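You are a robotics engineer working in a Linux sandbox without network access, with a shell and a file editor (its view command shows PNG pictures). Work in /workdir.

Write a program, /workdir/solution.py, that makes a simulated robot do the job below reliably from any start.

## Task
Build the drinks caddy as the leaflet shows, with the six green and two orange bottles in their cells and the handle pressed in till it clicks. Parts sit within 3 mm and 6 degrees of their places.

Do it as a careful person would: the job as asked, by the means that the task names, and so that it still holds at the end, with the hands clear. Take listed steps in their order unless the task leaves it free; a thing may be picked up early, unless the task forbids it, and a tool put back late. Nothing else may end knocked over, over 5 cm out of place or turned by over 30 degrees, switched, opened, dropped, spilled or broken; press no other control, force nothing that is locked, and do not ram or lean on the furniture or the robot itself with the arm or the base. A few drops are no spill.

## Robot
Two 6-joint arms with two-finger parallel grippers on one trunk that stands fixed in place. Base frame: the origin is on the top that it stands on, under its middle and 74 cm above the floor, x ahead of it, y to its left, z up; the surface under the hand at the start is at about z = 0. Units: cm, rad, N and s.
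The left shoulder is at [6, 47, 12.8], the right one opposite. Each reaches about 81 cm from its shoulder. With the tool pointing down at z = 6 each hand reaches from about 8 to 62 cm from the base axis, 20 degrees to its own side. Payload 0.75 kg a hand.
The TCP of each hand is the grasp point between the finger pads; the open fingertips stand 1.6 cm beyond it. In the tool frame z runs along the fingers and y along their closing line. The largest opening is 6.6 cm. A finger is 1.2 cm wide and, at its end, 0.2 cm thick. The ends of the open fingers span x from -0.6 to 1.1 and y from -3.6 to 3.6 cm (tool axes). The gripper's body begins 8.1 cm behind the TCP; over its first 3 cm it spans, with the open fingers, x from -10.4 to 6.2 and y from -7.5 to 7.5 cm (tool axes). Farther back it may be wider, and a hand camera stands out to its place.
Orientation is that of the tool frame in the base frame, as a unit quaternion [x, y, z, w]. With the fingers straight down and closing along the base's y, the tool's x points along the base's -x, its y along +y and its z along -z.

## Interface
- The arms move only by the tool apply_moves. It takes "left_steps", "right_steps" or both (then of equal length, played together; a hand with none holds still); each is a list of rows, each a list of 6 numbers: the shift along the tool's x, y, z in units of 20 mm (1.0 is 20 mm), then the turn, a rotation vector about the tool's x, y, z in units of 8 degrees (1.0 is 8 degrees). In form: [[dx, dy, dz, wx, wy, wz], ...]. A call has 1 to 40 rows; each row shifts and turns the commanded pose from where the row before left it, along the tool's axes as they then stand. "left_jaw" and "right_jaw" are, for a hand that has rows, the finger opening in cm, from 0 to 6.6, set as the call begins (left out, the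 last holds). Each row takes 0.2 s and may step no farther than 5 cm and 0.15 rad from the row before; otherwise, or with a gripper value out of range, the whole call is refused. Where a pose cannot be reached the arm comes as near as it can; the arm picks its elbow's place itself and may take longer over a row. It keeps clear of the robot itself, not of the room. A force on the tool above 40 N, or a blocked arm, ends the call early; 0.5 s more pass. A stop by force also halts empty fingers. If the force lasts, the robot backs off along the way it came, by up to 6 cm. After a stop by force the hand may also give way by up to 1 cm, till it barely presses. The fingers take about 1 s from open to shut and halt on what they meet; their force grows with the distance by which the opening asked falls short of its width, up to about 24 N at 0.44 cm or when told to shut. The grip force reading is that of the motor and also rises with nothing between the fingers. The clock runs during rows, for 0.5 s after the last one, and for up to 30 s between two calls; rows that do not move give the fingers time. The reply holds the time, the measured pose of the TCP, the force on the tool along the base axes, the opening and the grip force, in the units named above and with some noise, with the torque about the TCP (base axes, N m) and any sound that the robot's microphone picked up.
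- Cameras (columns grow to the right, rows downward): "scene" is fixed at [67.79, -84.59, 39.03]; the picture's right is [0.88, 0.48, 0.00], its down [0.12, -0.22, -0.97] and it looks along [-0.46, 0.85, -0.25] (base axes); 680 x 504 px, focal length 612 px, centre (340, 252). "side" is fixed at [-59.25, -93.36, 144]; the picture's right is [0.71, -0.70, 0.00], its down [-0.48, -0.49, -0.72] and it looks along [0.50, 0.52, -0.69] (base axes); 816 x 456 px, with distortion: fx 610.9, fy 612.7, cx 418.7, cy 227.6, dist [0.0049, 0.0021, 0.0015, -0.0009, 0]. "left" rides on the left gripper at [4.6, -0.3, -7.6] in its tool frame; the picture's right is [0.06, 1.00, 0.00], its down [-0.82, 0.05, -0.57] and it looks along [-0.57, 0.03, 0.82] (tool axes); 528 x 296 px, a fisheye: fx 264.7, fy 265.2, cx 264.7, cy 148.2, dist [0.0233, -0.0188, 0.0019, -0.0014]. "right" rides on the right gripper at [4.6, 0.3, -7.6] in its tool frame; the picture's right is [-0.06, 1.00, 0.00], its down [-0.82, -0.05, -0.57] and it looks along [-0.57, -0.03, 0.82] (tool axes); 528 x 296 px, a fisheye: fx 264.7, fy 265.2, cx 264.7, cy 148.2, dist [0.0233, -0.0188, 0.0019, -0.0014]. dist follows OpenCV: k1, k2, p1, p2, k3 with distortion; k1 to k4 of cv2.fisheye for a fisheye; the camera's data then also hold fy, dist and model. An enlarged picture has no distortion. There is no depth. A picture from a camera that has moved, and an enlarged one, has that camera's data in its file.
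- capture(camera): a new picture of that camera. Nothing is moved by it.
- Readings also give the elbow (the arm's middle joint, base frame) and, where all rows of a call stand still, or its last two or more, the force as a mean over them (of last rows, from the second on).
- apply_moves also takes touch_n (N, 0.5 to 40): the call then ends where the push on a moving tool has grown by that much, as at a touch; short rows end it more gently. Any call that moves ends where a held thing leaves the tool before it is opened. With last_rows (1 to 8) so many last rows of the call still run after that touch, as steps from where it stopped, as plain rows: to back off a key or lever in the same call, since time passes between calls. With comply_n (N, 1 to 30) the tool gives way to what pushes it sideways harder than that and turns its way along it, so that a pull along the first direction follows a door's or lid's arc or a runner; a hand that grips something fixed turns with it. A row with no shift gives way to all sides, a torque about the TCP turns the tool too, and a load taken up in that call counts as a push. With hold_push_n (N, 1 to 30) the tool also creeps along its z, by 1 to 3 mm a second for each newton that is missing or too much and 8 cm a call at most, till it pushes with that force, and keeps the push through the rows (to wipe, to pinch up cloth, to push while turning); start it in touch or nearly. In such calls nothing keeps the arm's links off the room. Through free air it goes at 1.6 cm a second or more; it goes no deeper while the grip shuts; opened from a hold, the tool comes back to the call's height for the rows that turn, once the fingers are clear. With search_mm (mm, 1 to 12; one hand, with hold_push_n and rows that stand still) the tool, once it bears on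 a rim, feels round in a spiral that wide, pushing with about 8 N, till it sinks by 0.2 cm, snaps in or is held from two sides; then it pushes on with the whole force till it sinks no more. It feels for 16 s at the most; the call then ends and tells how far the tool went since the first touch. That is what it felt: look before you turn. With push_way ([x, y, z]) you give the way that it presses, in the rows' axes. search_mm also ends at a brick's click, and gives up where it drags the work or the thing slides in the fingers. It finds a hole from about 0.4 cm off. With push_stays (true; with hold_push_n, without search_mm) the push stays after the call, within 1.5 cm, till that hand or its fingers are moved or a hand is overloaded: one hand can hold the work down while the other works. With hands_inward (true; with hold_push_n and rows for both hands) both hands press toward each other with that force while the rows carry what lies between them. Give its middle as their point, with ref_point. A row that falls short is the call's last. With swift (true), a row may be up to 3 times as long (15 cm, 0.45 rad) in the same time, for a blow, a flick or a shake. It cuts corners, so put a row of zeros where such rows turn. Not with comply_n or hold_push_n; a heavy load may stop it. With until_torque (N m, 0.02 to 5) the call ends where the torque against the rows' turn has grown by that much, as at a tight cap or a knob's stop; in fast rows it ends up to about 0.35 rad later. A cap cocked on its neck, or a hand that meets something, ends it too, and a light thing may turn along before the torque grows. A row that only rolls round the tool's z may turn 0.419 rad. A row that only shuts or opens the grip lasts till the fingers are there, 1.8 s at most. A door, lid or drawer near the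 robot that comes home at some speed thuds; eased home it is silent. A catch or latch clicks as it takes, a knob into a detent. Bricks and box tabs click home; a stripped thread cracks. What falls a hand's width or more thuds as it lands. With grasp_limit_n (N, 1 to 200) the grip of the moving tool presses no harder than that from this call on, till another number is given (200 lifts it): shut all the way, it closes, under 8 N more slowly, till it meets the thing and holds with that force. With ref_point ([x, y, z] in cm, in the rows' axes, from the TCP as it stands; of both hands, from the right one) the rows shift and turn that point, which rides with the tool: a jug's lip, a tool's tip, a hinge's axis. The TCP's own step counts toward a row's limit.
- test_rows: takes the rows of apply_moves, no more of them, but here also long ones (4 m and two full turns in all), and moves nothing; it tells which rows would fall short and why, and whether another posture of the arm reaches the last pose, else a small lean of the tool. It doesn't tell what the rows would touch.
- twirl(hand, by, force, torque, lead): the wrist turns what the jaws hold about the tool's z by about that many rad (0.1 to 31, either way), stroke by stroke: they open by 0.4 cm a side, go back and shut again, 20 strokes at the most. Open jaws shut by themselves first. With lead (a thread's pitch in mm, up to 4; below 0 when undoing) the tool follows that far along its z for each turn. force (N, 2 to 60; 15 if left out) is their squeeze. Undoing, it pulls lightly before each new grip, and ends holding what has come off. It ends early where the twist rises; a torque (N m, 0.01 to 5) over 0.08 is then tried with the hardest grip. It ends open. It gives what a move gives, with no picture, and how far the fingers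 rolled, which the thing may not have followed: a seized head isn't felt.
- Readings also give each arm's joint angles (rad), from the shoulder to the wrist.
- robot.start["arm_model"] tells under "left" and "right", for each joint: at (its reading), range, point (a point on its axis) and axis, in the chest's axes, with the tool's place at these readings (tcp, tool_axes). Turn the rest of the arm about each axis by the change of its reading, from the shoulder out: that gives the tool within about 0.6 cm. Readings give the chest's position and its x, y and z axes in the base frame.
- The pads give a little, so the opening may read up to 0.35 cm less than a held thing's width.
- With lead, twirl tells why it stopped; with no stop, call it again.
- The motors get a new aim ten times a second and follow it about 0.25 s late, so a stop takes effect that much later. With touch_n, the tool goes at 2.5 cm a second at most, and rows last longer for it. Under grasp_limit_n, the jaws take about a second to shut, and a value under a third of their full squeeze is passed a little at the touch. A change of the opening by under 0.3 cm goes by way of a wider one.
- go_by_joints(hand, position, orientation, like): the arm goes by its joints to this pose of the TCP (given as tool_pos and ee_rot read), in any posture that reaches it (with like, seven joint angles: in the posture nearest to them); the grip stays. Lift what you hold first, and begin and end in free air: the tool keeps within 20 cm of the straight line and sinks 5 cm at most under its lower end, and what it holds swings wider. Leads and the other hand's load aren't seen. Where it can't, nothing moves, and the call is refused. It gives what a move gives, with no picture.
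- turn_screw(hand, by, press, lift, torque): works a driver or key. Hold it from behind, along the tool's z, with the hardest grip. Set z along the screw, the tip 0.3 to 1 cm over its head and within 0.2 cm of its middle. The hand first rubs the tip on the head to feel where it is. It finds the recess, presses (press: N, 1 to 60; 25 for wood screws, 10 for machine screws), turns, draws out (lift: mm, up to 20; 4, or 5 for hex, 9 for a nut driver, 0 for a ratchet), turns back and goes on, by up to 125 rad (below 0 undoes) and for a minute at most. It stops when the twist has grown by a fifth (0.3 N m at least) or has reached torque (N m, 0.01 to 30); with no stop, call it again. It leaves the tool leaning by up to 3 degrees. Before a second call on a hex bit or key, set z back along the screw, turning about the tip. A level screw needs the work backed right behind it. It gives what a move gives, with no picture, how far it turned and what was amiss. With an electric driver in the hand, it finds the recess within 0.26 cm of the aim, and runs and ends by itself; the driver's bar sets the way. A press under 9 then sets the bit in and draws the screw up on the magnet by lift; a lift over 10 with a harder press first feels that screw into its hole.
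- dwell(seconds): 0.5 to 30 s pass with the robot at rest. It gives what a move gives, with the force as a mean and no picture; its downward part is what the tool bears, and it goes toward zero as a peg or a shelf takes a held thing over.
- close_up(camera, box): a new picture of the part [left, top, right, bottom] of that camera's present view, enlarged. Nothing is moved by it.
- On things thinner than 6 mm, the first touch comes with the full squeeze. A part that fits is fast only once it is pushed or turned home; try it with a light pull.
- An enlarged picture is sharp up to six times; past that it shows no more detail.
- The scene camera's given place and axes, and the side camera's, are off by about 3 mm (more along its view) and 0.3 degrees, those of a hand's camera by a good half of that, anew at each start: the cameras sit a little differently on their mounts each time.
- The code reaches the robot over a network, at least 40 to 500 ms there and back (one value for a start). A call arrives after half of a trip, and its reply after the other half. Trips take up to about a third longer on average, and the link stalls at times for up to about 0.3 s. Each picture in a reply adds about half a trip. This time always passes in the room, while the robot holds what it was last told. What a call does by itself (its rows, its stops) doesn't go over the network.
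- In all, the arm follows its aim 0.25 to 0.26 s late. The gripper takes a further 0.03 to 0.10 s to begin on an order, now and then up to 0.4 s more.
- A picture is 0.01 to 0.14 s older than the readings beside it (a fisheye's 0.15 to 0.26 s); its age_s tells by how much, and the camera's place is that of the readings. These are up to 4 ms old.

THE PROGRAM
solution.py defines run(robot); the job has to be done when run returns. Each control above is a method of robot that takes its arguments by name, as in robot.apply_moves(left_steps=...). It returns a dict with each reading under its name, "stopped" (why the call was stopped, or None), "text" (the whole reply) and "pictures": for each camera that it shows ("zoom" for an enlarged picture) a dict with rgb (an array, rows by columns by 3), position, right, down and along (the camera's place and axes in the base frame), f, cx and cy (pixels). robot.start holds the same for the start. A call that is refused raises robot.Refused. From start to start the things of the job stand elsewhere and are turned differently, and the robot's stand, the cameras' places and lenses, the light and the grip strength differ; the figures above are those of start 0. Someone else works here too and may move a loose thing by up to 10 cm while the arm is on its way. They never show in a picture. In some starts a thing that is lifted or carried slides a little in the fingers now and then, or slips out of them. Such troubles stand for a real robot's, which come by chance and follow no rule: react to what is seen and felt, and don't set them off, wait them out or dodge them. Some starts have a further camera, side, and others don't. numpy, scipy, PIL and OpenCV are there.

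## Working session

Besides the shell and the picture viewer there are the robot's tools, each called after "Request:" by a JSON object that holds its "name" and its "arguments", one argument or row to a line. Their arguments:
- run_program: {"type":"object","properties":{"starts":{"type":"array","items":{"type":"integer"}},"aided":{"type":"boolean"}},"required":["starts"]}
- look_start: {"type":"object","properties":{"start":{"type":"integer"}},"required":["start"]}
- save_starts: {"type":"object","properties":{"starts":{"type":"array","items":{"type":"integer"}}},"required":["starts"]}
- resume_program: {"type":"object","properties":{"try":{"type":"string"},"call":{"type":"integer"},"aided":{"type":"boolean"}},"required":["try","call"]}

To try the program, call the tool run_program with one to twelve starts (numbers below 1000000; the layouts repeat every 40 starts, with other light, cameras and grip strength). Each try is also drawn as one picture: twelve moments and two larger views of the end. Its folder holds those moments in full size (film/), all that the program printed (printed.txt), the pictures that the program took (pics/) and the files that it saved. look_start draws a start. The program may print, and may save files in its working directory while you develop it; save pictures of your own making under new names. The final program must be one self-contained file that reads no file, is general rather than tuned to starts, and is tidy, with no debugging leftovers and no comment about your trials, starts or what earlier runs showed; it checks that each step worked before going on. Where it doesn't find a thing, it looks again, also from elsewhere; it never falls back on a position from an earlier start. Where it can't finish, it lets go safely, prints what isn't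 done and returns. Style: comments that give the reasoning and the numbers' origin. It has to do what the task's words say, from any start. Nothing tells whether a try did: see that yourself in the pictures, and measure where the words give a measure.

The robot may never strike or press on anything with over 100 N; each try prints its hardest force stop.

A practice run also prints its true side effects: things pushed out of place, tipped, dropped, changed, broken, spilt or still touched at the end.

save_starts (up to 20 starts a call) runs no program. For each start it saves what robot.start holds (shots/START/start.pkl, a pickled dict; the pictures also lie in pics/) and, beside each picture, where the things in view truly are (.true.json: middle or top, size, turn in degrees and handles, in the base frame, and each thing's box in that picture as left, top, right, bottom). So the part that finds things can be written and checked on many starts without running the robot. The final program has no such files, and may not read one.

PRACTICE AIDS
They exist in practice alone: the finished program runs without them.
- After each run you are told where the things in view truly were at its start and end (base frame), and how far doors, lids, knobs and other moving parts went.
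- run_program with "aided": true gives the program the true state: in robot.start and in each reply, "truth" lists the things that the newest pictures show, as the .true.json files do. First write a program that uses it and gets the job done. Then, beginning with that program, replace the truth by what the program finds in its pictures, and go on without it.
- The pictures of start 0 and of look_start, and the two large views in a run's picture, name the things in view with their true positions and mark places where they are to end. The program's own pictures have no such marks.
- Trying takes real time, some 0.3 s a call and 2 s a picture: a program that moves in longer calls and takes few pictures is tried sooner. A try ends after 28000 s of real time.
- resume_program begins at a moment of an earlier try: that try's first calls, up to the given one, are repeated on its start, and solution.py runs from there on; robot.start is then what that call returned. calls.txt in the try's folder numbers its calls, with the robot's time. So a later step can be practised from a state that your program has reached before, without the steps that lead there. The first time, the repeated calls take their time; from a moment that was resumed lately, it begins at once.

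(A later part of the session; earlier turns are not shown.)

```bash
cd /workdir && cat src/f_motion.py; cat dev/mkinject.py
```

```text
# --------------------------------------------------------------------------
# Moving an arm
# --------------------------------------------------------------------------

OPEN = 6.6
BACK_OFF = pose(-6.5 * Z)       # where the tool stands before a grip and after letting go
# How far each joint stays behind its command, fitted to readings: through friction, and through
# weight for each cm of the hand's lever about it. The shoulder's friction grows with its load.
FRICTION_LAG = np.array([0.0045, 0.0, 0.0065, 0.0025, 0.0025, 0.003])
SAG = np.array([0, 4.4, 3.0, 6.0, 4.0, 0]) * 1e-4
SAG_A_KILO = np.array([0, 4.0, 2.0, 14.0, 10.0, 0]) * 1e-4
LAG_A_SAG = np.array([0, 0.52, 0.05, 0, 0, 0])
JOINT_SLACK = 0.05              # room kept to the joint limits, for that lag and for sag
BRISK, CAREFUL, SLOW = 3.5, 1.2, 0.4        # cm a row at the fastest point of a move


class Trouble(Exception):
    """A step did not work out."""


class Arm:
    def __init__(self, robot, side, estimator):
        self.robot, self.side = robot, side
        self.kinematics = Kinematics(robot.start["arm_model"][side], np.array(robot.start["chest position"]))
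        self.tool = Tool(estimator, self.kinematics)
        self.other = self.held = None
        self.hold = Node(estimator, pose(), evenly(0, 0), self.tool)    # how the held thing has slid
        self.read(robot.start)
        self.opening = OPEN
        self.command, self.anchored = self.tool.angles, False
        self.clicked = False
        self.bias = np.zeros(6)         # command less reading, beyond the expected sag and friction
        self.lead = np.zeros(6)         # which way each joint last turned

    def read(self, reply):
        # The tool's pose is read more finely than the joints are.
        self.tool.read(self.kinematics.solve(pose(reply[self.side + "_tool_pos"] - self.kinematics.shoulder,
                                                  Rotation.from_quat(reply[self.side + "_ee_rot"]).as_matrix())))
        self.width = reply[self.side + "_width"]
        self.force = np.array(reply[self.side + "_ft_force"])

    def solve(self, tools):
        """The readings at which the tool truly has these poses."""
        return self.kinematics.solve(inverse(self.tool.parent.pose) @ tools) - self.tool.offsets

    def reaches(self, angles, spare=0.0):
        return self.kinematics.slack(angles) > JOINT_SLACK + spare

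    def balls(self, angles=None, opening=None, load=None):
        """The arm as balls, for each row of angles; load is more balls, in the tool frame."""
        angles = np.atleast_2d(self.tool.angles if angles is None else angles)
        tool, points, axes = self.kinematics.chain(angles + self.tool.offsets)
        hand = hand_balls(self.width if opening is None else opening)
        hand = hand if load is None else np.vstack([hand, load])
        elbow, wrist = points[2][:, None], points[4][:, None]
        corner = 0.96 * elbow - self.kinematics.crook * np.cross(axes[1][:, None], elbow)
        share = np.arange(1, 8)[:, None] / 7
        centres = np.hstack([apply(tool, hand[:, :3]), wrist + share * (elbow - wrist), share[2:] * corner])
        radii = np.r_[hand[:, 3], LINK_RADII]
        return np.dstack([apply(self.tool.parent.pose, centres), np.broadcast_to(radii, centres.shape[:2])])

    def take_hold(self, part, grip, slid=pose()):
        """From now on the part rides with the tool."""
        self.hold.reset(slid, gripped(0.15, 0.02), self.tool)
        part.put(inverse(grip), evenly(0, 0), self.hold)
        self.held = part

    def load(self):
        """The held thing's balls in the tool frame."""
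        if self.held:
            return moved_balls(self.hold.local @ self.held.local, self.held.shape.balls)
        return None

    def holding_at(self, frame):
        """The tool pose that gives the held thing this pose."""
        return frame @ inverse(self.hold.local @ self.held.local)

    def timing(self, first, last, pace):
        """Shares of the way from one posture to another, one a row, easing in and out."""
        tools = self.kinematics.chain(np.linspace(first, last, 9))[0]
        length = 8 * norm(np.diff(tools[:, :3, 3], axis=0), axis=1).max()
        swing = 8 * norm(turn_vector(inverse(tools[:-1, :3, :3]) @ tools[1:, :3, :3]), axis=1).max()
        # A turn counts at a lever of 32 cm, which keeps brisk rows under the limit of 0.15 rad.
        count = 1 + int(np.pi / 2 * max(length, 32 * swing, 25 * np.abs(last - first).max()) / pace)
        return (1 - np.cos(np.pi * np.arange(1, count + 1) / count)) / 2

    def anchor(self):
        """A small move to a pose given outright: rows count from the last pose commanded, which no reading tells."""
        inward = unit((self.kinematics.shoulder - self.tool.pose[:3, 3]) * (1, 1, 0))
        angles = self.solve(shifted(self.tool.pose, 0.5 * (Z + inward)))
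        given = shifted(self.kinematics.chain(angles)[0], self.kinematics.shoulder)
        with contextlib.suppress(self.robot.Refused):
            self.take_in(self.robot.go_by_joints(hand=self.side, position=given[:3, 3].tolist(),
                                                 orientation=Rotation.from_matrix(given[:3, :3]).as_quat().tolist(),
                                                 like=np.insert(angles * self.kinematics.signs, 2, 0).tolist()))
            self.command, self.anchored, self.bias = angles, True, np.zeros(6)

    def follow(self, postures, pace):
        """Goes through postures by the joints, slowing at each so that no corner is cut."""
        ends = [self.tool.angles] + list(postures)
        self.play(np.vstack([a + self.timing(a, b, pace)[:, None] * (b - a) for a, b in zip(ends, ends[1:])]))

    def glide(self, tool, pace=CAREFUL, free=True):
        """Takes the tool straight to a pose; free tells that it will touch nothing there."""
        shares = self.timing(self.tool.angles, self.solve(tool), pace)
        path = self.solve(np.array([blend(self.tool.pose, tool, share) for share in shares]))
        jump = np.abs(np.diff(path, axis=0, prepend=[self.tool.angles])).max()
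        if not self.reaches(path, -0.6 * JOINT_SLACK).all() or jump > 0.5:
            raise Trouble("the %s arm can't reach that far" % self.side)
        self.play(path, free)

    def settle(self, tool, tolerance, tries=4):
        """Repeats a short move till the readings show the tool there."""
        for _ in range(tries):
            miss = twist_of(inverse(tool) @ self.tool.pose)
            note('  settle', miss[:3], miss[3:] / DEG)  #DEV
            if norm(miss[:3]) < tolerance and norm(miss[3:]) < tolerance / 12:
                break
            self.glide(tool, SLOW)

    def sway(self, path):
        """Adds to a path a wiggle of the held thing's foot, along and across it, by the joints that bear no weight."""
        rows, light, reach = np.arange(1, len(path) + 1), [0, 3, 4, 5], self.held.shape.half[0]
        shifts = np.c_[0.15 * np.sin(rows * np.pi / 2), 0.18 * np.sin(rows * np.pi / 3), np.zeros((len(rows), 4))]
        jacobian = adjoint(inverse(self.hold.local @ self.held.local)) @ self.tool.own_jacobian()
        jacobian = (jacobian * np.array([[1], [1], [1], [3], [reach], [reach]]))[:, light]
        path[:, light] += shifts @ jacobian @ inverse(jacobian.T @ jacobian + np.diag([200, 25, 25, 25]))
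        return path

    def play(self, path, free=True):
        """Makes the readings follow a path: each joint's command leads it by its sag and friction."""
        tools, points, axes = self.kinematics.chain(path)
        hand, load = (np.cross(axes, tools[:, :3, 3] - back * tools[:, :3, 2] - points)[..., 2].T for back in (10, 0))
        sags = hand * SAG + load * SAG_A_KILO * (self.held.handling.mass if self.held else 0)
        commands = []
        for step, angles, sag in zip(np.diff(path, axis=0, prepend=[self.tool.angles]), path, sags):
            self.lead = np.clip(self.lead + step / 0.0015, -1, 1)
            commands.append(angles + sag + self.bias + self.lead * (FRICTION_LAG + LAG_A_SAG * np.abs(sag)))
        travel = np.abs(path[-1] - self.tool.angles)
        self.send(commands + commands[-1:])             # a still row, as pictures are a little old
        self.lead *= 0.5
        if free:
            self.bias += 0.3 * (path[-1] - self.tool.angles)
        # The offsets change a little with the posture.
        self.tool.loosen(np.full(6, 0.0001 + 0.0004 * np.sqrt(min(travel.max(), 1.0))))

    def rows(self, commands):
        """Joint commands as the robot takes them: steps of the tool, in units of 2 cm and 8 degrees."""
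        tools = self.kinematics.chain(np.vstack([self.command, commands]))[0]
        return {self.side + "_steps": [(twist_of(step) / evenly(2.0, 8 * DEG)).tolist()
                                       for step in inverse(tools[:-1]) @ tools[1:]]}

    def guarded(self, tool):
        """Whether the robot would stop short of this pose to keep clear of itself."""
        path = np.vstack([np.linspace(self.command, self.solve(tool @ BACK_OFF), 12), self.solve(tool)])
        text = self.robot.test_rows(**self.rows(path))["text"]
        note('  guard?', text)  #DEV
        return "robot's body" in text and "%d (" % len(path) in text

    def send(self, commands):
        for first in range(0, len(commands), 40):
            batch = commands[first:first + 40]
            self.take_in(self.robot.apply_moves(**self.rows(batch), **{self.side + "_jaw": self.opening}))
            self.command = batch[-1]

    def take_in(self, reply):
        self.read(reply)
        self.other.read(reply)          # an arm at rest creeps on toward its command
        self.clicked |= "snap" in reply["text"] or "click" in reply["text"]
        if "heard" in reply["text"]: note('  HEARD', [k for k in reply if "heard" in k])  #DEV
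        if reply["stopped"] or "out of reach" in reply["text"]:
            # The robot now counts its rows from about where the tool has got to.
            self.command, self.anchored = self.tool.angles, False
            note('STOP', [l for l in reply['text'].split('\n') if not l.startswith(('left_', 'right_', 'chest'))], self.force, self.width)  #DEV
            raise Trouble("the %s arm stopped: %s" % (self.side, reply["stopped"] or "out of reach"))
        if self.held and not self.opening and not self.grips(self.held):
            note('STOP left the tool (width)', self.width)  #DEV
            raise Trouble("the %s has slipped out of the fingers" % self.held.name)

    def set_jaws(self, opening):
        """Opens or shuts the fingers; the still rows outlast their delay and their second of travel."""
        self.opening = opening
        self.send([self.command] * 6)

    def grips(self, part):
        """Whether the opening is that of the part, which the pads make seem up to 0.35 narrower."""
        return -0.45 < self.width - part.handling.width < 0.3
"""mkinject.py 'LAYOUT:ev,ev ...' -> /tmp/inject.py.  ev = KIND+N+WHAT: kind l/s/g/o/h, its Nth grip, what in lift|hover|cFRACTION|self|caddy|other"""
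import sys,pickle
P={n:pickle.load(open(f'/workdir/shots/{n}/start.pkl','rb')) for n in range(40)}
plan={int(a.split(':')[0]):a.split(':')[1].split(',') for a in sys.argv[1].split()}
open('/tmp/inject.py','w').write('_POS=%r\n_PLAN=%r\n'%([list(P[n]['left_tool_pos'])+list(P[n]['right_tool_pos']) for n in range(40)],plan)+'''
_count=collections.Counter();_what=[None];_rng=np.random.default_rng(1)
def _drop(arm):
    held=arm.held;arm.held=None;arm.set_jaws(min(6.6,held.handling.width+0.6));arm.held=held;_what[0]=None
    note('INJECT drop',held.name,held.pose[:3,3]);raise Trouble('dropped on purpose')
_take,_play,_descend=Builder.take,Arm.play,Builder.descend
def _take2(s,move):
    st=s.world.robot.start;n=int(norm(np.array(_POS)-np.r_[st['left_tool_pos'],st['right_tool_pos']],axis=1).argmin())
    k=move.part.name[0];_count[k]+=1
    what=next((e[2:] for e in _PLAN.get(n,[]) if e[:2]==k+str(_count[k])),None);_what[0]=None
    if what in('self','caddy','other'):
        t={'self':move.part.parent or move.part,'caddy':s.world.caddy,'other':s.world.oranges[0]}[what]
        own=[t]+s.world.contents(t)
        for _ in range(200):
            d=_rng.uniform(2,10)*unit(np.r_[_rng.normal(size=2),0]);P=shifted(t.local,d)
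            if s.world.gaps(moved_balls(P,t.shape.balls),NO_BALLS,own,floor=False).min()>1: break
        t.local=P;note('INJECT shift',t.name,d)
    _take(s,move);_what[0]=what
    if what=='lift': _drop(move.arm)
def _play2(s,path,free=True):
    if s.held and _what[0] and _what[0][0]=='c' and _what[0]!='caddy':
        _play(s,path[:max(2,int(len(path)*float(_what[0][1:])))],False);_drop(s)
    _play(s,path,free)
def _descend2(s,move):
    if _what[0]=='hover': _drop(move.arm)
    _descend(s,move)
Builder.take,Arm.play,Builder.descend=_take2,_play2,_descend2
''')
```

```bash
cd /workdir && cat src/b_shapes.py; grep -n -E "TROUBLE|STOP|GONE|JAM|MOVE" runs/018_start161/notes.txt | cut -c1-220 | tail -24
```

```text
# --------------------------------------------------------------------------
# The shapes of the things, measured in enlarged pictures. Each has its origin
# in the middle of its foot, x along its length and z up.
# --------------------------------------------------------------------------

BOARD = 0.8                     # caddy walls and floor, base plates of the holders
FLOOR = 1.1                     # top of the caddy's floor, which stands on small feet
RIM = 6.6                       # top of the caddy's walls
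SOCKET_TOP = 7.0
PLATE_HEIGHT = 7.0              # a divider
PLATE_THICKNESS = 0.6
LONG_HALF, SHORT_HALF = 12.45, 6.05
PITCH = 6.4                     # from cell to cell
RACK_PLACES = (9.0, -9.0, -3.0, 3.0)    # y in the rack: the long divider, the short ones
BOTTLE_HEIGHT, BOTTLE_RADIUS, CAP_RADIUS = 15.2, 2.7, 1.52
HANDLE_HEIGHT = 20.7
BAR_LEVEL = 19.45               # middle of the handle's bar over its feet
LEG_X = 13.85                   # middle of a handle leg and of a socket
SOCKET_FLOOR = 3.1
EDGE_STEP = 0.2                 # spacing of the points on a modelled edge
CREASE, CONTOUR, STRIPE = range(3)      # between two faces, against the background, a pale printed line


def box(x, y, z, colour, bevel=0.06, drawn=True):
    """A box from three ranges; one that is not drawn only hides and blocks."""
    limits = np.sort(np.array([x, y, z], float), axis=1)
    return limits[:, 0], limits[:, 1], colour, bevel, drawn


class Outline:
    """Points on the edges of a shape as one eye sees them."""

    def __init__(self, points, along, outward, kind, edge, colour):
        self.points, self.along, self.outward = np.broadcast_arrays(points, along, outward)
        self.kind, self.edge, self.colour = (np.broadcast_to(field, len(points)) for field in (kind, edge, colour))

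    def __getitem__(self, keep):
        return Outline(*(field[keep] for field in vars(self).values()))

    def __len__(self):
        return len(self.points)

    def __add__(self, other):
        return Outline(*map(np.concatenate, zip(vars(self).values(), vars(other).values())))


class Edges:
    """Rounded edges, each between two faces."""

    def __init__(self, edges):
        """edges: (points, normal of one face, normal of the other, bevel, colour)."""
        self.points = np.vstack([e[0] for e in edges])
        self.face_a, self.face_b = (
            np.vstack([np.broadcast_to(unit(e[k]), e[0].shape) for e in edges]) for k in (1, 2))
        counts = [len(e[0]) for e in edges]
        self.bevel = np.repeat([e[3] for e in edges], counts)[:, None]
        self.colour = np.repeat([e[4] for e in edges], counts)
        self.edge = np.repeat(np.arange(len(edges)), counts)
        self.along = unit(np.cross(self.face_a, self.face_b))

    def outline(self, eye):
        to_eye = unit(eye - self.points)
        facing = np.sort([(to_eye * self.face_a).sum(1), (to_eye * self.face_b).sum(1)], axis=0)
        corner = self.face_a + self.face_b
        outward = unit(np.cross(self.along, to_eye))
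        outward *= np.where((outward * corner).sum(1) < 0, -1, 1)[:, None]
        contour = facing[0] < 0
        # A rounded edge shows where the ray grazes it, or else in its middle.
        bulge = np.where(contour[:, None], outward, unit(corner))
        points = self.points + self.bevel * (bulge - corner)
        # Beside a face seen nearly edge on, a crease merges with the contour.
        keep = (facing[1] > 0) & (contour | (facing[0] > 0.12))
        return Outline(points, self.along, outward, np.where(contour, CONTOUR, CREASE), self.edge, self.colour)[keep]


def line_points(first, last):
    first, last = np.asarray(first, float), np.asarray(last, float)
    count = max(1, int(norm(last - first) / EDGE_STEP))
    return first + (np.arange(count)[:, None] + 0.5) / count * (last - first)


def filling_balls(low, high, spacing=2.0):
    """A grid of balls (x, y, z, radius) that fills a box out to its corners."""
    radius = (high - low).min() / 2
    lines = [np.linspace(a + radius, b - radius, 1 + int((b - a - 2 * radius) / spacing + 0.7))
             for a, b in zip(low, high)]
    return np.array(list(itertools.product(*lines, [radius])))


class BoxShape:
    """A thing made of boxes."""

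    slop = 0.015                        # how far an edge may show from where it is modelled

    def __init__(self, boxes, period=np.pi):
        self.period = period            # the turn about z after which it looks the same
        self.low = np.array([b[0] for b in boxes])
        self.high = np.array([b[1] for b in boxes])
        self.colour = boxes[0][2]
        self.middle = (self.low.min(0) + self.high.max(0)) / 2
        self.half = self.high.max(0) - self.middle
        self.balls = np.vstack([filling_balls(low, high) for low, high in zip(self.low, self.high)])
        edges = []
        for (low, high, colour, bevel, drawn), axis, sign_a, sign_b in itertools.product(
                boxes, range(3), (-1, 1), (-1, 1)):
            along, face_a, face_b = np.roll(np.eye(3), -axis, axis=0) * [[1], [sign_a], [sign_b]]
            half = (high - low) / 2
            middle = low + half * (1 + face_a + face_b)
            points = line_points(middle - along * half, middle + along * half)
            # Where another box joins on, there is no edge.
            joined = np.minimum(self.distance(points + 0.04 * face_a - 0.02 * face_b),
                                self.distance(points + 0.04 * face_b - 0.02 * face_a)) < 0
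            if drawn and not joined.all():
                edges.append((points[~joined], face_a, face_b, bevel, colour))
        self.edges = Edges(edges) if edges else None

    def outline(self, eye):
        outline = self.edges.outline(eye)
        return outline[~self.hides(eye, outline.points, shrink=0.07, spare=0.5)]

    def distance(self, points):
        """Signed distance from the surface."""
        points = points[..., None, :]
        beyond = np.maximum(self.low - points, points - self.high)
        return (norm(np.maximum(beyond, 0), axis=-1) + np.minimum(beyond.max(-1), 0)).min(-1)

    def hides(self, eye, points, shrink=0.0, spare=0.1):
        """Which points lie behind the shape, by more than the spare length."""
        ray = (points - eye)[:, None, :] + 1e-9
        near, far = (self.low + shrink - eye) / ray, (self.high - shrink - eye) / ray
        enter, leave = np.minimum(near, far).max(2), np.maximum(near, far).min(2)
        return ((enter < leave) & (leave > 0) & (enter < 1 - spare / norm(ray, axis=2))).any(1)


class BottleShape:
    """A bottle; its glass hardly shows, so its label, its cap and the foot of the drink are outlined."""

    DRUMS = np.array([(BOTTLE_RADIUS, 0.0, 10.6), (2.35, 10.6, 11.7), (1.9, 11.7, 12.6),
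                      (CAP_RADIUS, 12.6, BOTTLE_HEIGHT)])          # radius, foot, top
    SIDES = ((BOTTLE_RADIUS, 1.4, 9.1), (CAP_RADIUS, 13.8, 15.1))  # label and cap
    STRIPE_LEVEL = 9.25
    slop = 0.028
    period = 15 * DEG                   # any turn would do; grips are tried in these steps
    middle = np.array([0, 0, BOTTLE_HEIGHT / 2])
    half = np.array([BOTTLE_RADIUS, BOTTLE_RADIUS, BOTTLE_HEIGHT / 2])
    balls = np.array([(0, 0, z, BOTTLE_RADIUS) for z in (2.7, 4.5, 6.3, 8.1)] + [(0, 0, 10.5, 2.2), (0, 0, 14.0, 1.5)]
                     + [(1.8 * np.cos(a), 1.8 * np.sin(a), 0.9, 0.9) for a in np.arange(8) * np.pi / 4])

    def __init__(self, colour):
        self.colour = colour
        edges = []
        for radius, level, face, bevel in ((CAP_RADIUS, BOTTLE_HEIGHT, Z, 0.12), (2.5, 0.2, -Z, 0.3)):
            angles = np.linspace(0, 2 * np.pi, 4 * int(1.6 * radius / EDGE_STEP), endpoint=False)
            for arc in np.split(angles, 4):
                radial = np.c_[np.cos(arc), np.sin(arc), 0 * arc]
                edges.append((radius * radial + level * Z, radial, face, bevel, colour))
        self.edges = Edges(edges)

    def outline(self, eye):
        outline = self.edges.outline(eye)
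        for number, ((radius, foot, top), sign) in enumerate(itertools.product(self.SIDES, (-1, 1))):
            # The ray grazes a drum along one of its straight lines.
            if radius < 0.9 * norm(eye[:2]):
                radial = turn(sign * np.arccos(radius / norm(eye[:2])) * Z) @ unit(eye * (1, 1, 0))
                points = line_points(radius * radial + foot * Z, radius * radial + top * Z)
                outline += Outline(points, Z, radial, CONTOUR, 8 + number, self.colour)
        angles = np.arange(0, 2 * np.pi, EDGE_STEP / BOTTLE_RADIUS)
        radial, along, _ = turn_about(Z, angles).transpose(2, 0, 1)
        points = BOTTLE_RADIUS * radial + self.STRIPE_LEVEL * Z
        outline += Outline(points, along, Z, STRIPE, 14 + angles.astype(int), self.colour)[
            (unit(eye - points) * radial).sum(1) > 0.05]
        return outline[~self.hides(eye, outline.points, shrink=0.3, spare=0.8)]

    def distance(self, points):
        radius, foot, top = self.DRUMS.T
        across = norm(points[..., :2], axis=-1)[..., None] - radius
        along = np.maximum(foot - points[..., 2:], points[..., 2:] - top)
        return (np.hypot(np.maximum(across, 0), np.maximum(along, 0))
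                + np.minimum(np.maximum(across, along), 0)).min(-1)

    def hides(self, eye, points, shrink=0.0, spare=0.1):
        radius, foot, top = self.DRUMS.T
        ray = points - eye + 1e-9
        flat = (ray[:, :2] ** 2).sum(1)[:, None]
        nearest = -(ray[:, :2] @ eye[:2])[:, None] / flat
        chord = nearest ** 2 - (eye[:2] @ eye[:2] - (radius - shrink) ** 2) / flat
        half = np.sqrt(np.maximum(chord, 0))
        lower, upper = (foot + shrink - eye[2]) / ray[:, 2:], (top - shrink - eye[2]) / ray[:, 2:]
        enter = np.maximum(nearest - half, np.minimum(lower, upper))
        leave = np.minimum(nearest + half, np.maximum(lower, upper))
        return ((enter < leave) & (leave > 0) & (enter < 1 - spare / norm(ray, axis=1)[:, None])).any(1)


def caddy_shape():
    """An open box, 25 x 12.2 inside, with pairs of ribs for the dividers and a socket at each end."""
    boxes = [box((-13.3, 13.3), (-6.9, 6.9), (FLOOR - BOARD, FLOOR), "brown")]
    wall = (FLOOR, RIM)
    for s in (-1, 1):
        boxes += [box((-13.3, 13.3), (6.1 * s, 6.9 * s), wall, "brown"),
                  box((12.5 * s, 13.3 * s), (-6.1, 6.1), wall, "brown"),
                  box((13.3 * s, 14.68 * s), (-1.33, 1.33), (2.6, SOCKET_TOP), "black", 0.03)]
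        for rib in (np.array([0.35, 0.75]), np.array([-0.35, -0.75])):
            boxes.append(box((12.1 * s, 12.5 * s), rib, wall, "brown", drawn=False))
            boxes += [box(x + rib, (5.7 * s, 6.1 * s), wall, "brown", drawn=False) for x in (-PITCH, 0, PITCH)]
    return BoxShape(boxes)


def divider_shape(half, slots, slots_up):
    """A plate with slots 0.73 wide through half its height."""
    thick = (-PLATE_THICKNESS / 2, PLATE_THICKNESS / 2)
    lower, upper = (0, PLATE_HEIGHT / 2), (PLATE_HEIGHT / 2, PLATE_HEIGHT)
    cuts = np.r_[-half, np.add.outer(slots, (-0.365, 0.365)).ravel(), half].reshape(-1, 2)
    return BoxShape([box((-half, half), thick, lower if slots_up else upper, "wood")]
                    + [box(x, thick, upper if slots_up else lower, "wood") for x in cuts])


def rack_shape():
    pegs = [box((x - 0.7, x + 0.7), (y + 0.38 * s, y + 0.98 * s), (BOARD, 2.6), "wood", drawn=False)
            for x, y, s in itertools.product((-4.2, 4.2), RACK_PLACES, (-1, 1))]
    return BoxShape([box((-7, 7), (-11, 11), (0, BOARD), "wood")] + pegs, 2 * np.pi)


def handle_shape():
    legs = [box((s * (LEG_X - 0.5), s * (LEG_X + 0.5)), (-1, 1), (0, HANDLE_HEIGHT), "black") for s in (-1, 1)]
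    bar = box((0.5 - LEG_X, LEG_X - 0.5), (-0.9, 0.9), (BAR_LEVEL - 0.9, BAR_LEVEL + 0.9), "wood", 0.4)
    return BoxShape(legs + [bar])


def stand_shape():
    cheeks = [box((x - 1.5, x + 1.5), (1.08 * s, 1.88 * s), (BOARD, 4.0), "wood", drawn=False)
              for x, s in itertools.product((-LEG_X, LEG_X), (-1, 1))]
    return BoxShape([box((-16.5, 16.5), (-3.5, 3.5), (0, BOARD), "wood")] + cheeks)


def leaflet_shape():
    """A sheet 42 wide on a wedge 19.3 deep and 26.5 high that rises along x, as a flight of steps."""
    return BoxShape([box((19.3 * (share - 0.5), 9.65), (-21, 21), (26.5 * share, 26.5 * (share + 1 / 12)),
                         "white", drawn=False) for share in np.arange(12) / 12])
41:[32] MOVE long divider left 0.30 [38.99 33.82] [27.99  3.43] [0.  0.  3.2] [ 0.  0. -1.] False
94:[64] MOVE short divider left 2.04 [33.06 34.57] [28.28 -2.8 ] [3.  0.  4.8] [-0.17  0.   -0.98] False
173:[100] MOVE short divider left 0.62 [27.19 35.3 ] [28.02  3.6 ] [3.  0.  4.8] [-0.17  0.   -0.98] False
229:[132] MOVE short divider left 0.66 [21.26 36.06] [27.82 10.03] [-3.   0.   4.8] [ 0.17  0.   -0.98] False
287:[166] MOVE green bottle right 3.56 [ 52.72 -23.35] [24.57 13.18] [ 0.    0.   14.43] [ 0.64  0.   -0.77] False
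364:[205] MOVE green bottle right 2.81 [  8.   -31.94] [31.1   6.88] [ 0.   0.  14.5] [ 0.5   0.   -0.87] False
422:[241] MOVE green bottle right 1.83 [  4.73 -18.85] [24.7   6.74] [ 0.   0.  14.5] [ 0.5   0.   -0.87] False
477:[275] MOVE green bottle right 1.75 [ 36.94 -31.61] [31.24  0.45] [ 0.   0.  14.5] [ 0.5   0.   -0.87] False
532:[310] MOVE green bottle right 1.38 [ 22.   -39.86] [24.89  0.32] [ 0.    0.   14.55] [ 0.34  0.   -0.94] False
546:[315] GONE orange bottle [ 33.02 -23.81   0.05] [ 0  0 16]
547:[315] TROUBLE the orange bottle isn't where it was
565:[323] MOVE green bottle right 2.34 [ 22.02 -39.84] [24.87  0.29] [ 0.    0.   14.55] [-0.34  0.   -0.94] False
615:[361] MOVE green bottle left 3.65 [ 16.81 -16.81] [30.93 13.28] [ 0.    0.   14.43] [ 0.64  0.   -0.77] False
666:[397] MOVE orange bottle right 0.85 [ 28.39 -17.25] [31.46 -5.91] [ 0.    0.   14.59] [ 0.17  0.   -0.98] False
725:[436] MOVE orange bottle right 0.49 [ 42.69 -22.86] [25.06 -6.09] [ 0.    0.   14.55] [ 0.34  0.   -0.94] False
741:[445] STOP left the tool (width) 0.50
742:[445] TROUBLE the orange bottle has slipped out of the fingers
756:[461] MOVE orange bottle right 1.55 [ 43.25 -22.88] [25.06 -6.12] [ 0.   0.  14.6] [ 0.  0. -1.] False
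802:[491] STOP ['t: 1034.8', 'right hand out of reach, approached as far as the arm can: row 1 (row 1: joint 5 at its end (1 is at the shoulder); short by 0.4 cm and 0.0 rad)', "right joints allow a turn about the tool's
803:[491] TROUBLE the right arm stopped: out of reach
846:[524] MOVE handle right 5.09 [43.74 -0.51] [27.98  3.56] [-2.    0.   19.45] [ 0.64  0.   -0.77] False
```

```bash
cd /workdir && sed -n '532,565p;790,846p' runs/018_start161/notes.txt | cut -c1-200; ls runs/018_start161; sed -n '486,496p' runs/018_start161/calls.txt | cut -c1-200
```

```text
[310] MOVE green bottle right 1.38 [ 22.   -39.86] [24.89  0.32] [ 0.    0.   14.55] [ 0.34  0.   -0.94] False
[311]   guard? every row is in reach
[311]   route right 3 139.33 69.46 [2.2  1.11] 1.11
[311]   lookouts 25 0.12
[311] INJECT shift orange bottle [-9.65 -0.89  0.  ]
[311]   route right 1 55.15 55.15 [4.05 4.27] 4.05
[315]   fit caddy loosen 0.62 [27.99  3.6  -0.01] [-0.  0.  1.]
[315]   fit caddy loosen 0.61 [27.97  3.55 -0.  ] [-0.  0.  1.]
[315]   fit divider holder loosen 0.63 [30.1  34.93  0.  ] [0. 0. 1.]
[315]   fit divider holder loosen 0.63 [30.09 34.94  0.  ] [0. 0. 1.]
[315]   fit green bottle loosen 0.61 [ 22.02 -39.78  -0.01] [ 0.01 -0.    1.  ]
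[315]   fit green bottle loosen 0.59 [ 22.01 -39.75   0.01] [ 0.01 -0.    1.  ]
[315]   fit green bottle loosen 0.24 [ 16.82 -16.78  -0.01] [0. 0. 1.]
[315]   fit green bottle loosen 0.25 [ 16.79 -16.77  -0.01] [0. 0. 1.]
[315] GONE orange bottle [ 33.02 -23.81   0.05] [ 0  0 16]
[315] TROUBLE the orange bottle isn't where it was
[316]   route right 2 121.86 50.74 [4.49 5.  ] 4.49
[317]   route left 3 553.42 109.65 [3.81 5.  ] 0.90
[323]   fit caddy loosen 0.55 [27.95  3.59 -0.02] [-0.  0.  1.]
[323]   fit caddy loosen 0.55 [27.92  3.58 -0.02] [-0.  0.  1.]
[323]   fit divider holder loosen 0.62 [30.07 34.85  0.01] [0. 0. 1.]
[323]   fit divider holder loosen 0.63 [30.06 34.81 -0.01] [0. 0. 1.]
[323]   fit handle holder loosen 0.66 [43.74 -0.52  0.02] [0. 0. 1.]
[323]   fit handle holder loosen 0.69 [43.7  -0.53  0.03] [0. 0. 1.]
[323]   fit green bottle loosen 0.55 [ 22.01 -39.84  -0.01] [ 0.01 -0.    1.  ]
[323]   fit green bottle loosen 0.55 [ 21.99 -39.87  -0.  ] [ 0.01 -0.    1.  ]
[323]   fit green bottle loosen 0.55 [ 16.82 -16.8    0.  ] [0. 0. 1.]
[323]   fit green bottle loosen 0.54 [ 16.82 -16.78   0.  ] [0. 0. 1.]
[323]   fit orange bottle loosen 0.46 [ 28.39 -17.23   0.02] [-0. -0.  1.]
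[323]   fit orange bottle loosen 0.46 [ 28.41 -17.19   0.01] [-0. -0.  1.]
[323]   place orange 43.00 -23.00 -9.00 0.59
[323]   fit orange bottle put_on_table 0.48 [ 42.61 -22.93   0.  ] [ 0. -0.  1.]
[323] costs [2.34 1.08] [3.65 1.08]
[323] MOVE green bottle right 2.34 [ 22.02 -39.84] [24.87  0.29] [ 0.    0.   14.55] [-0.34  0.   -0.94] False
[480]   settle [ 0.26  0.2  -0.25] [-0.08  0.1  -0.16]
[481]   settle [ 0.09  0.04 -0.3 ] [ 0.33 -0.33 -0.01]
[482]   settle [ 0.12  0.15 -0.24] [-0.05 -0.16  0.09]
[484] grip orange bottle 2.97 [-0.1   0.    0.15 -0.    0.   -0.  ] [-0.07  0.02  0.04 -0.   -0.   -0.  ]
[485]   route right 3 84.91 39.67 [1.94 2.25] 1.94
[490]   fit caddy loosen 0.71 [27.99  3.57  0.  ] [-0. -0.  1.]
[490]   fit caddy loosen 0.71 [27.99  3.58 -0.  ] [-0. -0.  1.]
[490]   fit orange bottle loosen 0.50 [25.09 -4.84 16.11] [-0.    0.02  1.  ]
[490]   fit orange bottle loosen 0.51 [25.09 -4.84 16.11] [-0.    0.02  1.  ]
[490]   fit orange bottle loosen 0.51 [25.09 -4.84 16.11] [-0.    0.02  1.  ]
[490]   miss [ 0.96  0.85 15.02 -0.96  0.76  0.28] hold [-0.1   0.03  0.01  0.01  0.74 -0.  ]
[490]   route right 3 76.84 22.62 [1.15 0.97] 0.97
[491] STOP ['t: 1034.8', 'right hand out of reach, approached as far as the arm can: row 1 (row 1: joint 5 at its end (1 is at the shoulder); short by 0.4 cm and 0.0 rad)', "right joints allow a turn 
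[491] TROUBLE the right arm stopped: out of reach
[491]   route left 2 116.54 85.80 [4.66 5.  ] 2.88
[496]   fit caddy loosen 0.61 [28.02  3.57 -0.01] [-0. -0.  1.]
[496]   fit caddy loosen 0.58 [28.04  3.57 -0.02] [-0. -0.  1.]
[496]   fit divider holder loosen 0.66 [30.09 34.78  0.04] [0. 0. 1.]
[496]   fit divider holder loosen 0.67 [30.1  34.75  0.03] [0. 0. 1.]
[496]   fit handle holder loosen 0.75 [43.76 -0.51  0.05] [ 0.01 -0.    1.  ]
[496]   fit handle holder loosen 0.73 [43.76 -0.53  0.05] [ 0.01 -0.    1.  ]
[496]   lookouts 29 -0.01
[496]   route left 2 124.93 86.34 [5.   4.88] 2.89
[498]   route right 1 57.38 8.95 [0.92 3.09] 0.92
[503]   fit caddy loosen 0.71 [27.99  3.57 -0.  ] [-0. -0.  1.]
[503]   fit caddy loosen 0.72 [27.99  3.57 -0.  ] [-0. -0.  1.]
[503]   fit orange bottle loosen 0.52 [25.18 -6.08 17.85] [-0.01 -0.    1.  ]
[503]   fit orange bottle loosen 0.48 [25.08 -6.17 17.85] [-0.  0.  1.]
[503]   fit orange bottle loosen 0.48 [25.08 -6.17 17.85] [-0.  0.  1.]
[503]   miss [ 0.14 -0.09 16.77 -0.18 -0.41  0.23] hold [-0.06 -0.   -0.02  0.08  0.06 -0.  ]
[503]   route right 3 55.63 20.13 [2.94 0.96] 0.96
[506]   fit caddy loosen 0.76 [27.99  3.58 -0.  ] [-0.  0.  1.]
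[506]   fit caddy loosen 0.76 [27.99  3.58 -0.  ] [-0. -0.  1.]
[506]   fit orange bottle loosen 0.48 [25.01 -6.17 10.84] [0.01 0.01 1.  ]
[506]   fit orange bottle loosen 0.49 [24.99 -6.18 10.83] [0.01 0.01 1.  ]
[506]   fit orange bottle loosen 0.48 [24.99 -6.19 10.83] [0.01 0.01 1.  ]
[506]   miss [-0.07 -0.01  9.75  0.11  0.52 -0.  ] hold [-0.1   0.04  0.02  0.11  0.83 -0.  ]
[507]   lower 9.00 [-0.04 -0.02  9.08  0.01  0.05  0.07] [5.3 9.1 0.8]
[508]   lower 8.10 [-0.09 -0.03  8.16 -0.06  0.2   0.15] [4.8 9.  0.9]
[509]   lower 7.40 [-0.06 -0.08  7.39 -0.11  0.08 -0.25] [4.1 8.7 0.7]
[510]   lower 6.50 [ 0.08  0.12  6.55  0.21 -0.31  0.05] [ 3.2  8.3 -0.2]
[511]   lower 5.70 [ 0.    0.08  5.7   0.2  -0.06  0.  ] [ 2.9  7.2 -0.1]
[512]   lower 4.90 [-0.15  0.12  4.76  0.08  0.24  0.07] [-0.2  1.3 -2.3]
[513]   lower 4.10 [-0.07  0.11  4.08  0.14  0.09  0.02] [ 3.1  5.5 -1.3]
[514]   lower 2.60 [ 0.12  0.07  2.65  0.11 -0.27 -0.02] [ 0.4  1.4 -0.4]
[515]   lower 1.50 [ 0.12  0.02  1.42  0.05 -0.11  0.07] [0.6 0.8 0.5]
[516]   lower 0.40 [ 0.17  0.08  0.44  0.12 -0.26  0.04] [ 0.7  0.  -1.2]
[516]   settle [-0.11  0.04 -0.09] [-0.12 -0.26 -0.04]
[517]   settle [-0.01 -0.01 -0.06] [-0.    0.04 -0.04]
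[518]   lower 0.00 [ 0.09 -0.01 -0.   -0.08 -0.17  0.07] [1.2 1.2 2.2]
[524]   fit caddy loosen 0.69 [27.98  3.56  0.  ] [-0. -0.  1.]
[524]   fit caddy loosen 0.69 [27.99  3.56  0.  ] [-0. -0.  1.]
[524]   fit orange bottle loosen 0.68 [25.18 -5.85  1.09] [-0.   -0.01  1.  ]
[524]   fit orange bottle loosen 0.70 [25.26 -5.69  1.09] [-0.01 -0.02  1.  ]
[524]   miss [ 0.29  0.09 -0.01  0.31 -0.21 -0.  ] hold [-0.11  0.03  0.03  0.1   0.86 -0.  ]
[524] costs [5.09] [5.09]
[524] MOVE handle right 5.09 [43.74 -0.51] [27.98  3.56] [-2.    0.   19.45] [ 0.64  0.   -0.77] False
calls.txt
film
film.png
kept.pkl
log.pkl
notes.txt
pics
printed.txt
solution.py
486 1031.2 s apply_moves
487 1031.5 s close_up
488 1031.8 s close_up
489 1032.2 s close_up
490 1032.6 s close_up
491 1034.8 s apply_moves
492 1043.8 s apply_moves
493 1044.0 s capture
494 1044.4 s capture
495 1044.8 s capture
496 1045.2 s capture
```

```bash
cd /workdir && grep -E "INJECT|TROUBLE" runs/018_*/notes.txt | cut -c1-150; cat src/d_arm.py; sed -n '802p' runs/018_start161/notes.txt
```

```text
runs/018_start161/notes.txt:[65] INJECT shift divider holder [0.12 2.22 0.  ]
runs/018_start161/notes.txt:[167] INJECT shift green bottle [-1.48 -4.39  0.  ]
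runs/018_start161/notes.txt:[241] INJECT shift caddy [-3.63  0.11  0.  ]
runs/018_start161/notes.txt:[311] INJECT shift orange bottle [-9.65 -0.89  0.  ]
runs/018_start161/notes.txt:[315] TROUBLE the orange bottle isn't where it was
runs/018_start161/notes.txt:[398] INJECT shift orange bottle [-2.77 -0.94  0.  ]
runs/018_start161/notes.txt:[445] TROUBLE the orange bottle has slipped out of the fingers
runs/018_start161/notes.txt:[491] TROUBLE the right arm stopped: out of reach
runs/018_start161/notes.txt:[524] INJECT shift handle holder [ 0.43 -6.07  0.  ]
runs/018_start166/notes.txt:[175] INJECT drop green bottle [ 48.99 -12.61  22.58]
runs/018_start166/notes.txt:[175] TROUBLE dropped on purpose
runs/018_start166/notes.txt:[266] TROUBLE there is no free way for the right arm
runs/018_start166/notes.txt:[492] INJECT drop orange bottle [ 15.43 -19.26  11.64]
runs/018_start166/notes.txt:[492] TROUBLE dropped on purpose
runs/018_start167/notes.txt:[140] TROUBLE the left arm stopped: stopped in row 9 (left hand): the held thing left the tool; the commanded pose is now 
runs/018_start167/notes.txt:[212] TROUBLE the short divider can't be found
runs/018_start167/notes.txt:[278] TROUBLE the short divider can't be found
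runs/018_start167/notes.txt:[344] TROUBLE the short divider can't be found
runs/018_start167/notes.txt:[410] TROUBLE the short divider can't be found
runs/018_start167/notes.txt:[476] TROUBLE the short divider can't be found
runs/018_start167/notes.txt:[542] TROUBLE the short divider can't be found
runs/018_start168/notes.txt:[42] INJECT drop long divider [50.18 45.69  4.83]
runs/018_start168/notes.txt:[42] TROUBLE dropped on purpose
runs/018_start168/notes.txt:[341] INJECT drop green bottle [35.09 28.25 10.6 ]
runs/018_start168/notes.txt:[341] TROUBLE dropped on purpose
runs/018_start168/notes.txt:[502] INJECT drop handle [32.23 18.07  9.73]
runs/018_start168/notes.txt:[502] TROUBLE dropped on purpose
runs/018_start168/notes.txt:[574] TROUBLE the handle can't be found
runs/018_start168/notes.txt:[641] TROUBLE the handle can't be found
runs/018_start168/notes.txt:[708] TROUBLE the handle can't be found
runs/018_start168/notes.txt:[775] TROUBLE the handle can't be found
runs/018_start168/notes.txt:[842] TROUBLE the handle can't be found
runs/018_start168/notes.txt:[909] TROUBLE the handle can't be found


# --------------------------------------------------------------------------
# The arms' kinematics and bulk
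# --------------------------------------------------------------------------

class Kinematics:
    """A waist, a shoulder, an elbow and a ball wrist (roll, pitch, roll), taken from the arm model.

    Places count from the shoulder. Angles are those of the readings without the
    unused third one, with the left arm's mirrored joints counted like the right's.
    """

    USED = [0, 1, 3, 4, 5, 6]

    def __init__(self, model, chest):
        points = np.array(model["point"])[self.USED] + chest
        self.shoulder = points[1]
        self.upper, self.fore = norm(points[2] - points[1]), norm(points[4] - points[2])
        self.hand = norm(np.array(model["tcp"]) + chest - points[4])
        mirror = np.sign(model["axis"][0][2])
        self.signs = np.array([mirror, 1, 1, mirror, 1, mirror])
        at = self.angles(model["at"])
        upper = turn(-at[0] * Z) @ (points[2] - points[1])
        self.crook = np.arctan2(upper[0], upper[2]) - at[1]     # the elbow sits ahead of the upper arm
        self.limits = np.array(model["range"])[self.USED]
        # The robot won't quite straighten its elbow, and the rolls of a straight wrist would spin.
        self.limits[2, 0], self.limits[4, 0] = self.crook + 0.2, 0.2

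    def angles(self, reading):
        return np.array(reading)[self.USED] * self.signs

    def slack(self, angles):
        """How far the nearest joint limit is; below 0, the angles are out of reach."""
        # The wrist has to stay ahead of the waist's axis, or the waist would flip round.
        ahead = self.upper * np.sin(angles[..., 1] + self.crook) + self.fore * np.sin(angles[..., 1] + angles[..., 2])
        return np.minimum(np.minimum(angles - self.limits[:, 0], self.limits[:, 1] - angles).min(-1), (ahead - 5) / 15)

    def solve(self, tool):
        """Joint angles for a tool pose, or for each of many."""
        wrist = tool[..., :3, 3] - self.hand * tool[..., :3, 2]
        span = norm(wrist, axis=-1)
        waist, line = np.arctan2(wrist[..., 1], wrist[..., 0]), np.arccos(wrist[..., 2] / span)
        gap = self.upper ** 2 - self.fore ** 2
        upper = line - np.arccos(np.clip((span ** 2 + gap) / (2 * self.upper * span), -1, 1))
        fore = line + np.arccos(np.clip((span ** 2 - gap) / (2 * self.fore * span), -1, 1))
        bend = turn_about(Y, -fore) @ turn_about(Z, -waist) @ tool[..., :3, :3]
        return np.stack([waist, upper - self.crook, fore - upper + self.crook,
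                         np.arctan2(bend[..., 1, 2], bend[..., 0, 2]), np.arccos(np.clip(bend[..., 2, 2], -1, 1)),
                         np.arctan2(bend[..., 2, 1], -bend[..., 2, 0])], axis=-1)

    def chain(self, angles):
        """The tool's pose, a point on each joint's axis, and the axes."""
        lengths = (0, self.upper, self.fore, 0, self.hand, 0)
        angles = angles + np.array([0, self.crook, -self.crook, 0, 0, 0])
        frame, place, points, axes = np.eye(3), np.zeros_like(angles[..., :3]), [], []
        for angle, axis, length in zip(angles.T, (Z, Y, Y, Z, Y, Z), lengths):
            frame = frame @ turn_about(axis, angle)
            points.append(place)
            axes.append(frame @ axis)
            place = place + length * frame[..., 2]
        return pose(place, frame), np.array(points), np.array(axes)

    def jacobian(self, angles):
        """The tool's twist, in its own axes, for each joint's turn."""
        tool, points, axes = self.chain(angles)
        return np.c_[np.cross(axes, tool[:3, 3] - points) @ tool[:3, :3], axes @ tool[:3, :3]].T


# The gripper as balls (x, y, z, radius) in the tool frame, measured in pictures.
FINGER_BALLS = np.array([           # y counts from the finger's inner face
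    (-0.1, 0.15, 1.3, 0.35), (0.5, 0.15, 1.3, 0.35), (-0.4, 0.35, 0.5, 0.5), (0.55, 0.4, 0.5, 0.55),
    (-0.6, 0.65, -0.6, 0.75), (0.65, 0.7, -0.6, 0.8), (-0.9, 1.0, -2.0, 1.1), (0.7, 1.15, -2.0, 1.1),
    (-1.2, 1.4, -3.7, 1.4), (0.95, 1.6, -3.7, 1.4), (-1.5, 1.6, -5.6, 1.7), (1.2, 1.9, -5.4, 1.7)])
HAND_BALLS = np.array(
    [(-0.5, y, -8.9, 2.3) for y in (-6, -3, 0, 3, 6)]                           # the fingers' rail
    + [(5.05, 0, -8.6, 1.7), (3.0, 0, -10.0, 1.8), (-1.7, 0, -12.0, 3.8),       # camera, its bracket, motor
       (-7.2, 0, -12.6, 2.9), (-10.0, 0, -12.0, 3.0),                           # second camera
       (0, 0, -16.3, 4.0), (0, 0, -20.0, 4.2)])                                 # wrist
LINK_RADII = [3.8] * 6 + [4.6] + [3.2] * 4 + [4.0]      # forearm to elbow, upper arm to its corner


def hand_balls(opening):
    finger = FINGER_BALLS + (0, opening / 2, 0, 0)
    return np.vstack([finger, finger * (1, -1, 1, 1), HAND_BALLS])
[491] STOP ['t: 1034.8', 'right hand out of reach, approached as far as the arm can: row 1 (row 1: joint 5 at its end (1 is at the shoulder); short by 0.4 cm and 0.0 rad)', "right joints allow a turn about the tool's z of: [2.618, -3.316]"] [-2.9 -6.3 -9. ] 2.97
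```

```bash
cd /workdir && grep -n -A7 "INJECT shift \(caddy\|handle\|green\)" runs/018_start161/notes.txt | grep -E "INJECT|fit (caddy|handle holder|green)" | cut -c1-150; echo; grep -n -E "INJECT|TROUBLE|MOVE|GONE|put_on_table|put_in|HEARD" runs/018_start166/notes.txt | tail -32| cut -c1-190
```

```text
291:[167] INJECT shift green bottle [-1.48 -4.39  0.  ]
293-[171]   fit caddy loosen 0.57 [28.04  3.65 -0.04] [-0. -0.  1.]
294-[171]   fit caddy loosen 0.58 [28.02  3.61 -0.03] [-0.  0.  1.]
297-[171]   fit handle holder loosen 0.58 [43.86 -0.52  0.03] [0. 0. 1.]
298-[171]   fit handle holder loosen 0.56 [43.96 -0.55  0.03] [ 0. -0.  1.]
425:[241] INJECT shift caddy [-3.63  0.11  0.  ]
427-[245]   fit caddy loosen 0.09 [24.37  3.75 -0.02] [0. 0. 1.]
428-[245]   fit caddy loosen 0.41 [27.94  3.54 -0.02] [0. 0. 1.]
431-[245]   fit handle holder loosen 0.67 [43.83 -0.49  0.01] [ 0. -0.  1.]
432-[245]   fit handle holder loosen 0.68 [43.86 -0.41  0.  ] [ 0. -0.  1.]
849:[524] INJECT shift handle holder [ 0.43 -6.07  0.  ]
851-[528]   fit handle holder loosen 0.07 [44.19 -6.57  0.05] [ 0.01 -0.    1.  ]
852-[528]   fit handle holder loosen 0.35 [43.31 -5.72  0.07] [ 0.01 -0.    1.  ]
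856-[532]   fit handle holder loosen 0.23 [43.29 -5.42  0.04] [0.01 0.   1.  ]

303:[189]   fit green bottle put_on_table 0.00 [71. 61.  0.] [0. 0. 1.]
305:[189]   fit green bottle put_on_table 0.53 [ 49.2  -11.86   2.73] [-0.62  0.78  0.  ]
306:[189]   fit green bottle put_on_table 0.28 [39.68  2.25  2.7 ] [ 0.57 -0.82  0.  ]
308:[189] MOVE green bottle right 4.53 [ 13.01 -29.21] [34.84 11.84] [ 0.    0.   14.37] [ 0.77  0.   -0.64] False
354:[222] MOVE green bottle left 3.16 [38.21 -7.85] [41.77 24.38] [ 0.   0.  14.5] [ 0.5   0.   -0.87] False
405:[256] MOVE green bottle right 15.38 [ 49.18 -11.86] [24. 10.] [0.  0.  6.5] [ 0.98  0.   -0.17] False
406:[256] MOVE green bottle right 23.38 [ 49.18 -11.86] [24. 10.] [0.  0.  6.5] [ 0.98  0.   -0.17] False
407:[256] MOVE green bottle right 31.38 [ 49.18 -11.86] [24. 10.] [0.  0.  6.5] [ 0.98  0.   -0.17] False
408:[256] MOVE green bottle right 39.38 [ 49.18 -11.86] [24. 10.] [0.  0.  6.5] [ 0.98  0.   -0.17] False
409:[256] MOVE green bottle right 47.38 [ 49.18 -11.86] [24. 10.] [0.  0.  6.5] [ 0.98  0.   -0.17] False
410:[256] MOVE green bottle right 55.38 [ 49.18 -11.86] [24. 10.] [0.  0.  6.5] [ 0.98  0.   -0.17] False
434:[266] TROUBLE there is no free way for the right arm
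469:[289] MOVE green bottle left 0.61 [24.08 10.01] [41.38 18.02] [ 0.    0.   14.55] [ 0.34  0.   -0.94] False
525:[326] MOVE green bottle left 2.77 [ 29.25 -10.05] [35.01 18.27] [ 0.    0.   14.43] [ 0.64  0.   -0.77] False
573:[360] MOVE green bottle left 0.16 [22.6  21.99] [35.31 24.67] [ 0.    0.   14.59] [ 0.17  0.   -0.98] False
625:[394] MOVE green bottle left 12.05 [65.87 11.04] [10.  8.] [ 0.    0.   14.37] [ 0.77  0.   -0.64] False
657:[420] MOVE green bottle left 1.54 [9.89 8.07] [41.19 11.55] [ 0.    0.   14.59] [ 0.17  0.   -0.98] False
659:[420] MOVE green bottle right 5.84 [9.89 8.07] [22.  6.] [ 0.    0.   14.43] [ 0.64  0.   -0.77] False
693:[445] MOVE green bottle left 1.97 [21.99  6.11] [41.18 11.53] [ 0.    0.   14.55] [ 0.34  0.   -0.94] False
746:[481] MOVE orange bottle right 3.42 [ 15.68 -20.66] [40.97  5.12] [ 0.    0.   14.43] [ 0.64  0.   -0.77] False
765:[492]   HEARD ['heard']
766:[492] INJECT drop orange bottle [ 15.43 -19.26  11.64]
767:[492] TROUBLE dropped on purpose
781:[506]   fit orange bottle put_on_table 0.08 [ 17. -13.   0.] [0. 0. 1.]
785:[506]   fit orange bottle put_on_table 0.06 [18. -8.  0.] [0. 0. 1.]
796:[506]   fit orange bottle put_on_table 0.54 [ 16.08 -17.25   2.71] [0.2  0.98 0.  ]
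797:[506]   fit orange bottle put_on_table 0.21 [18.75 -4.56  2.7 ] [-0.2  -0.98 -0.  ]
798:[506] MOVE orange bottle left 4.03 [ 16.08 -17.25] [10. 22.] [0.  0.  6.5] [-0.77  0.   -0.64] False
834:[534] MOVE orange bottle right 2.51 [ 33.75 -21.36] [34.53  5.41] [ 0.   0.  14.5] [ 0.5   0.   -0.87] False
886:[571] MOVE orange bottle left 2.39 [10.02 22.09] [40.95  5.15] [ 0.    0.   14.55] [ 0.34  0.   -0.94] False
935:[607] MOVE handle left 4.78 [51.79 11.86] [38.17 14.87] [ 0.    0.   19.45] [ 0.64  0.   -0.77] False
980:[636]   HEARD ['heard']
```

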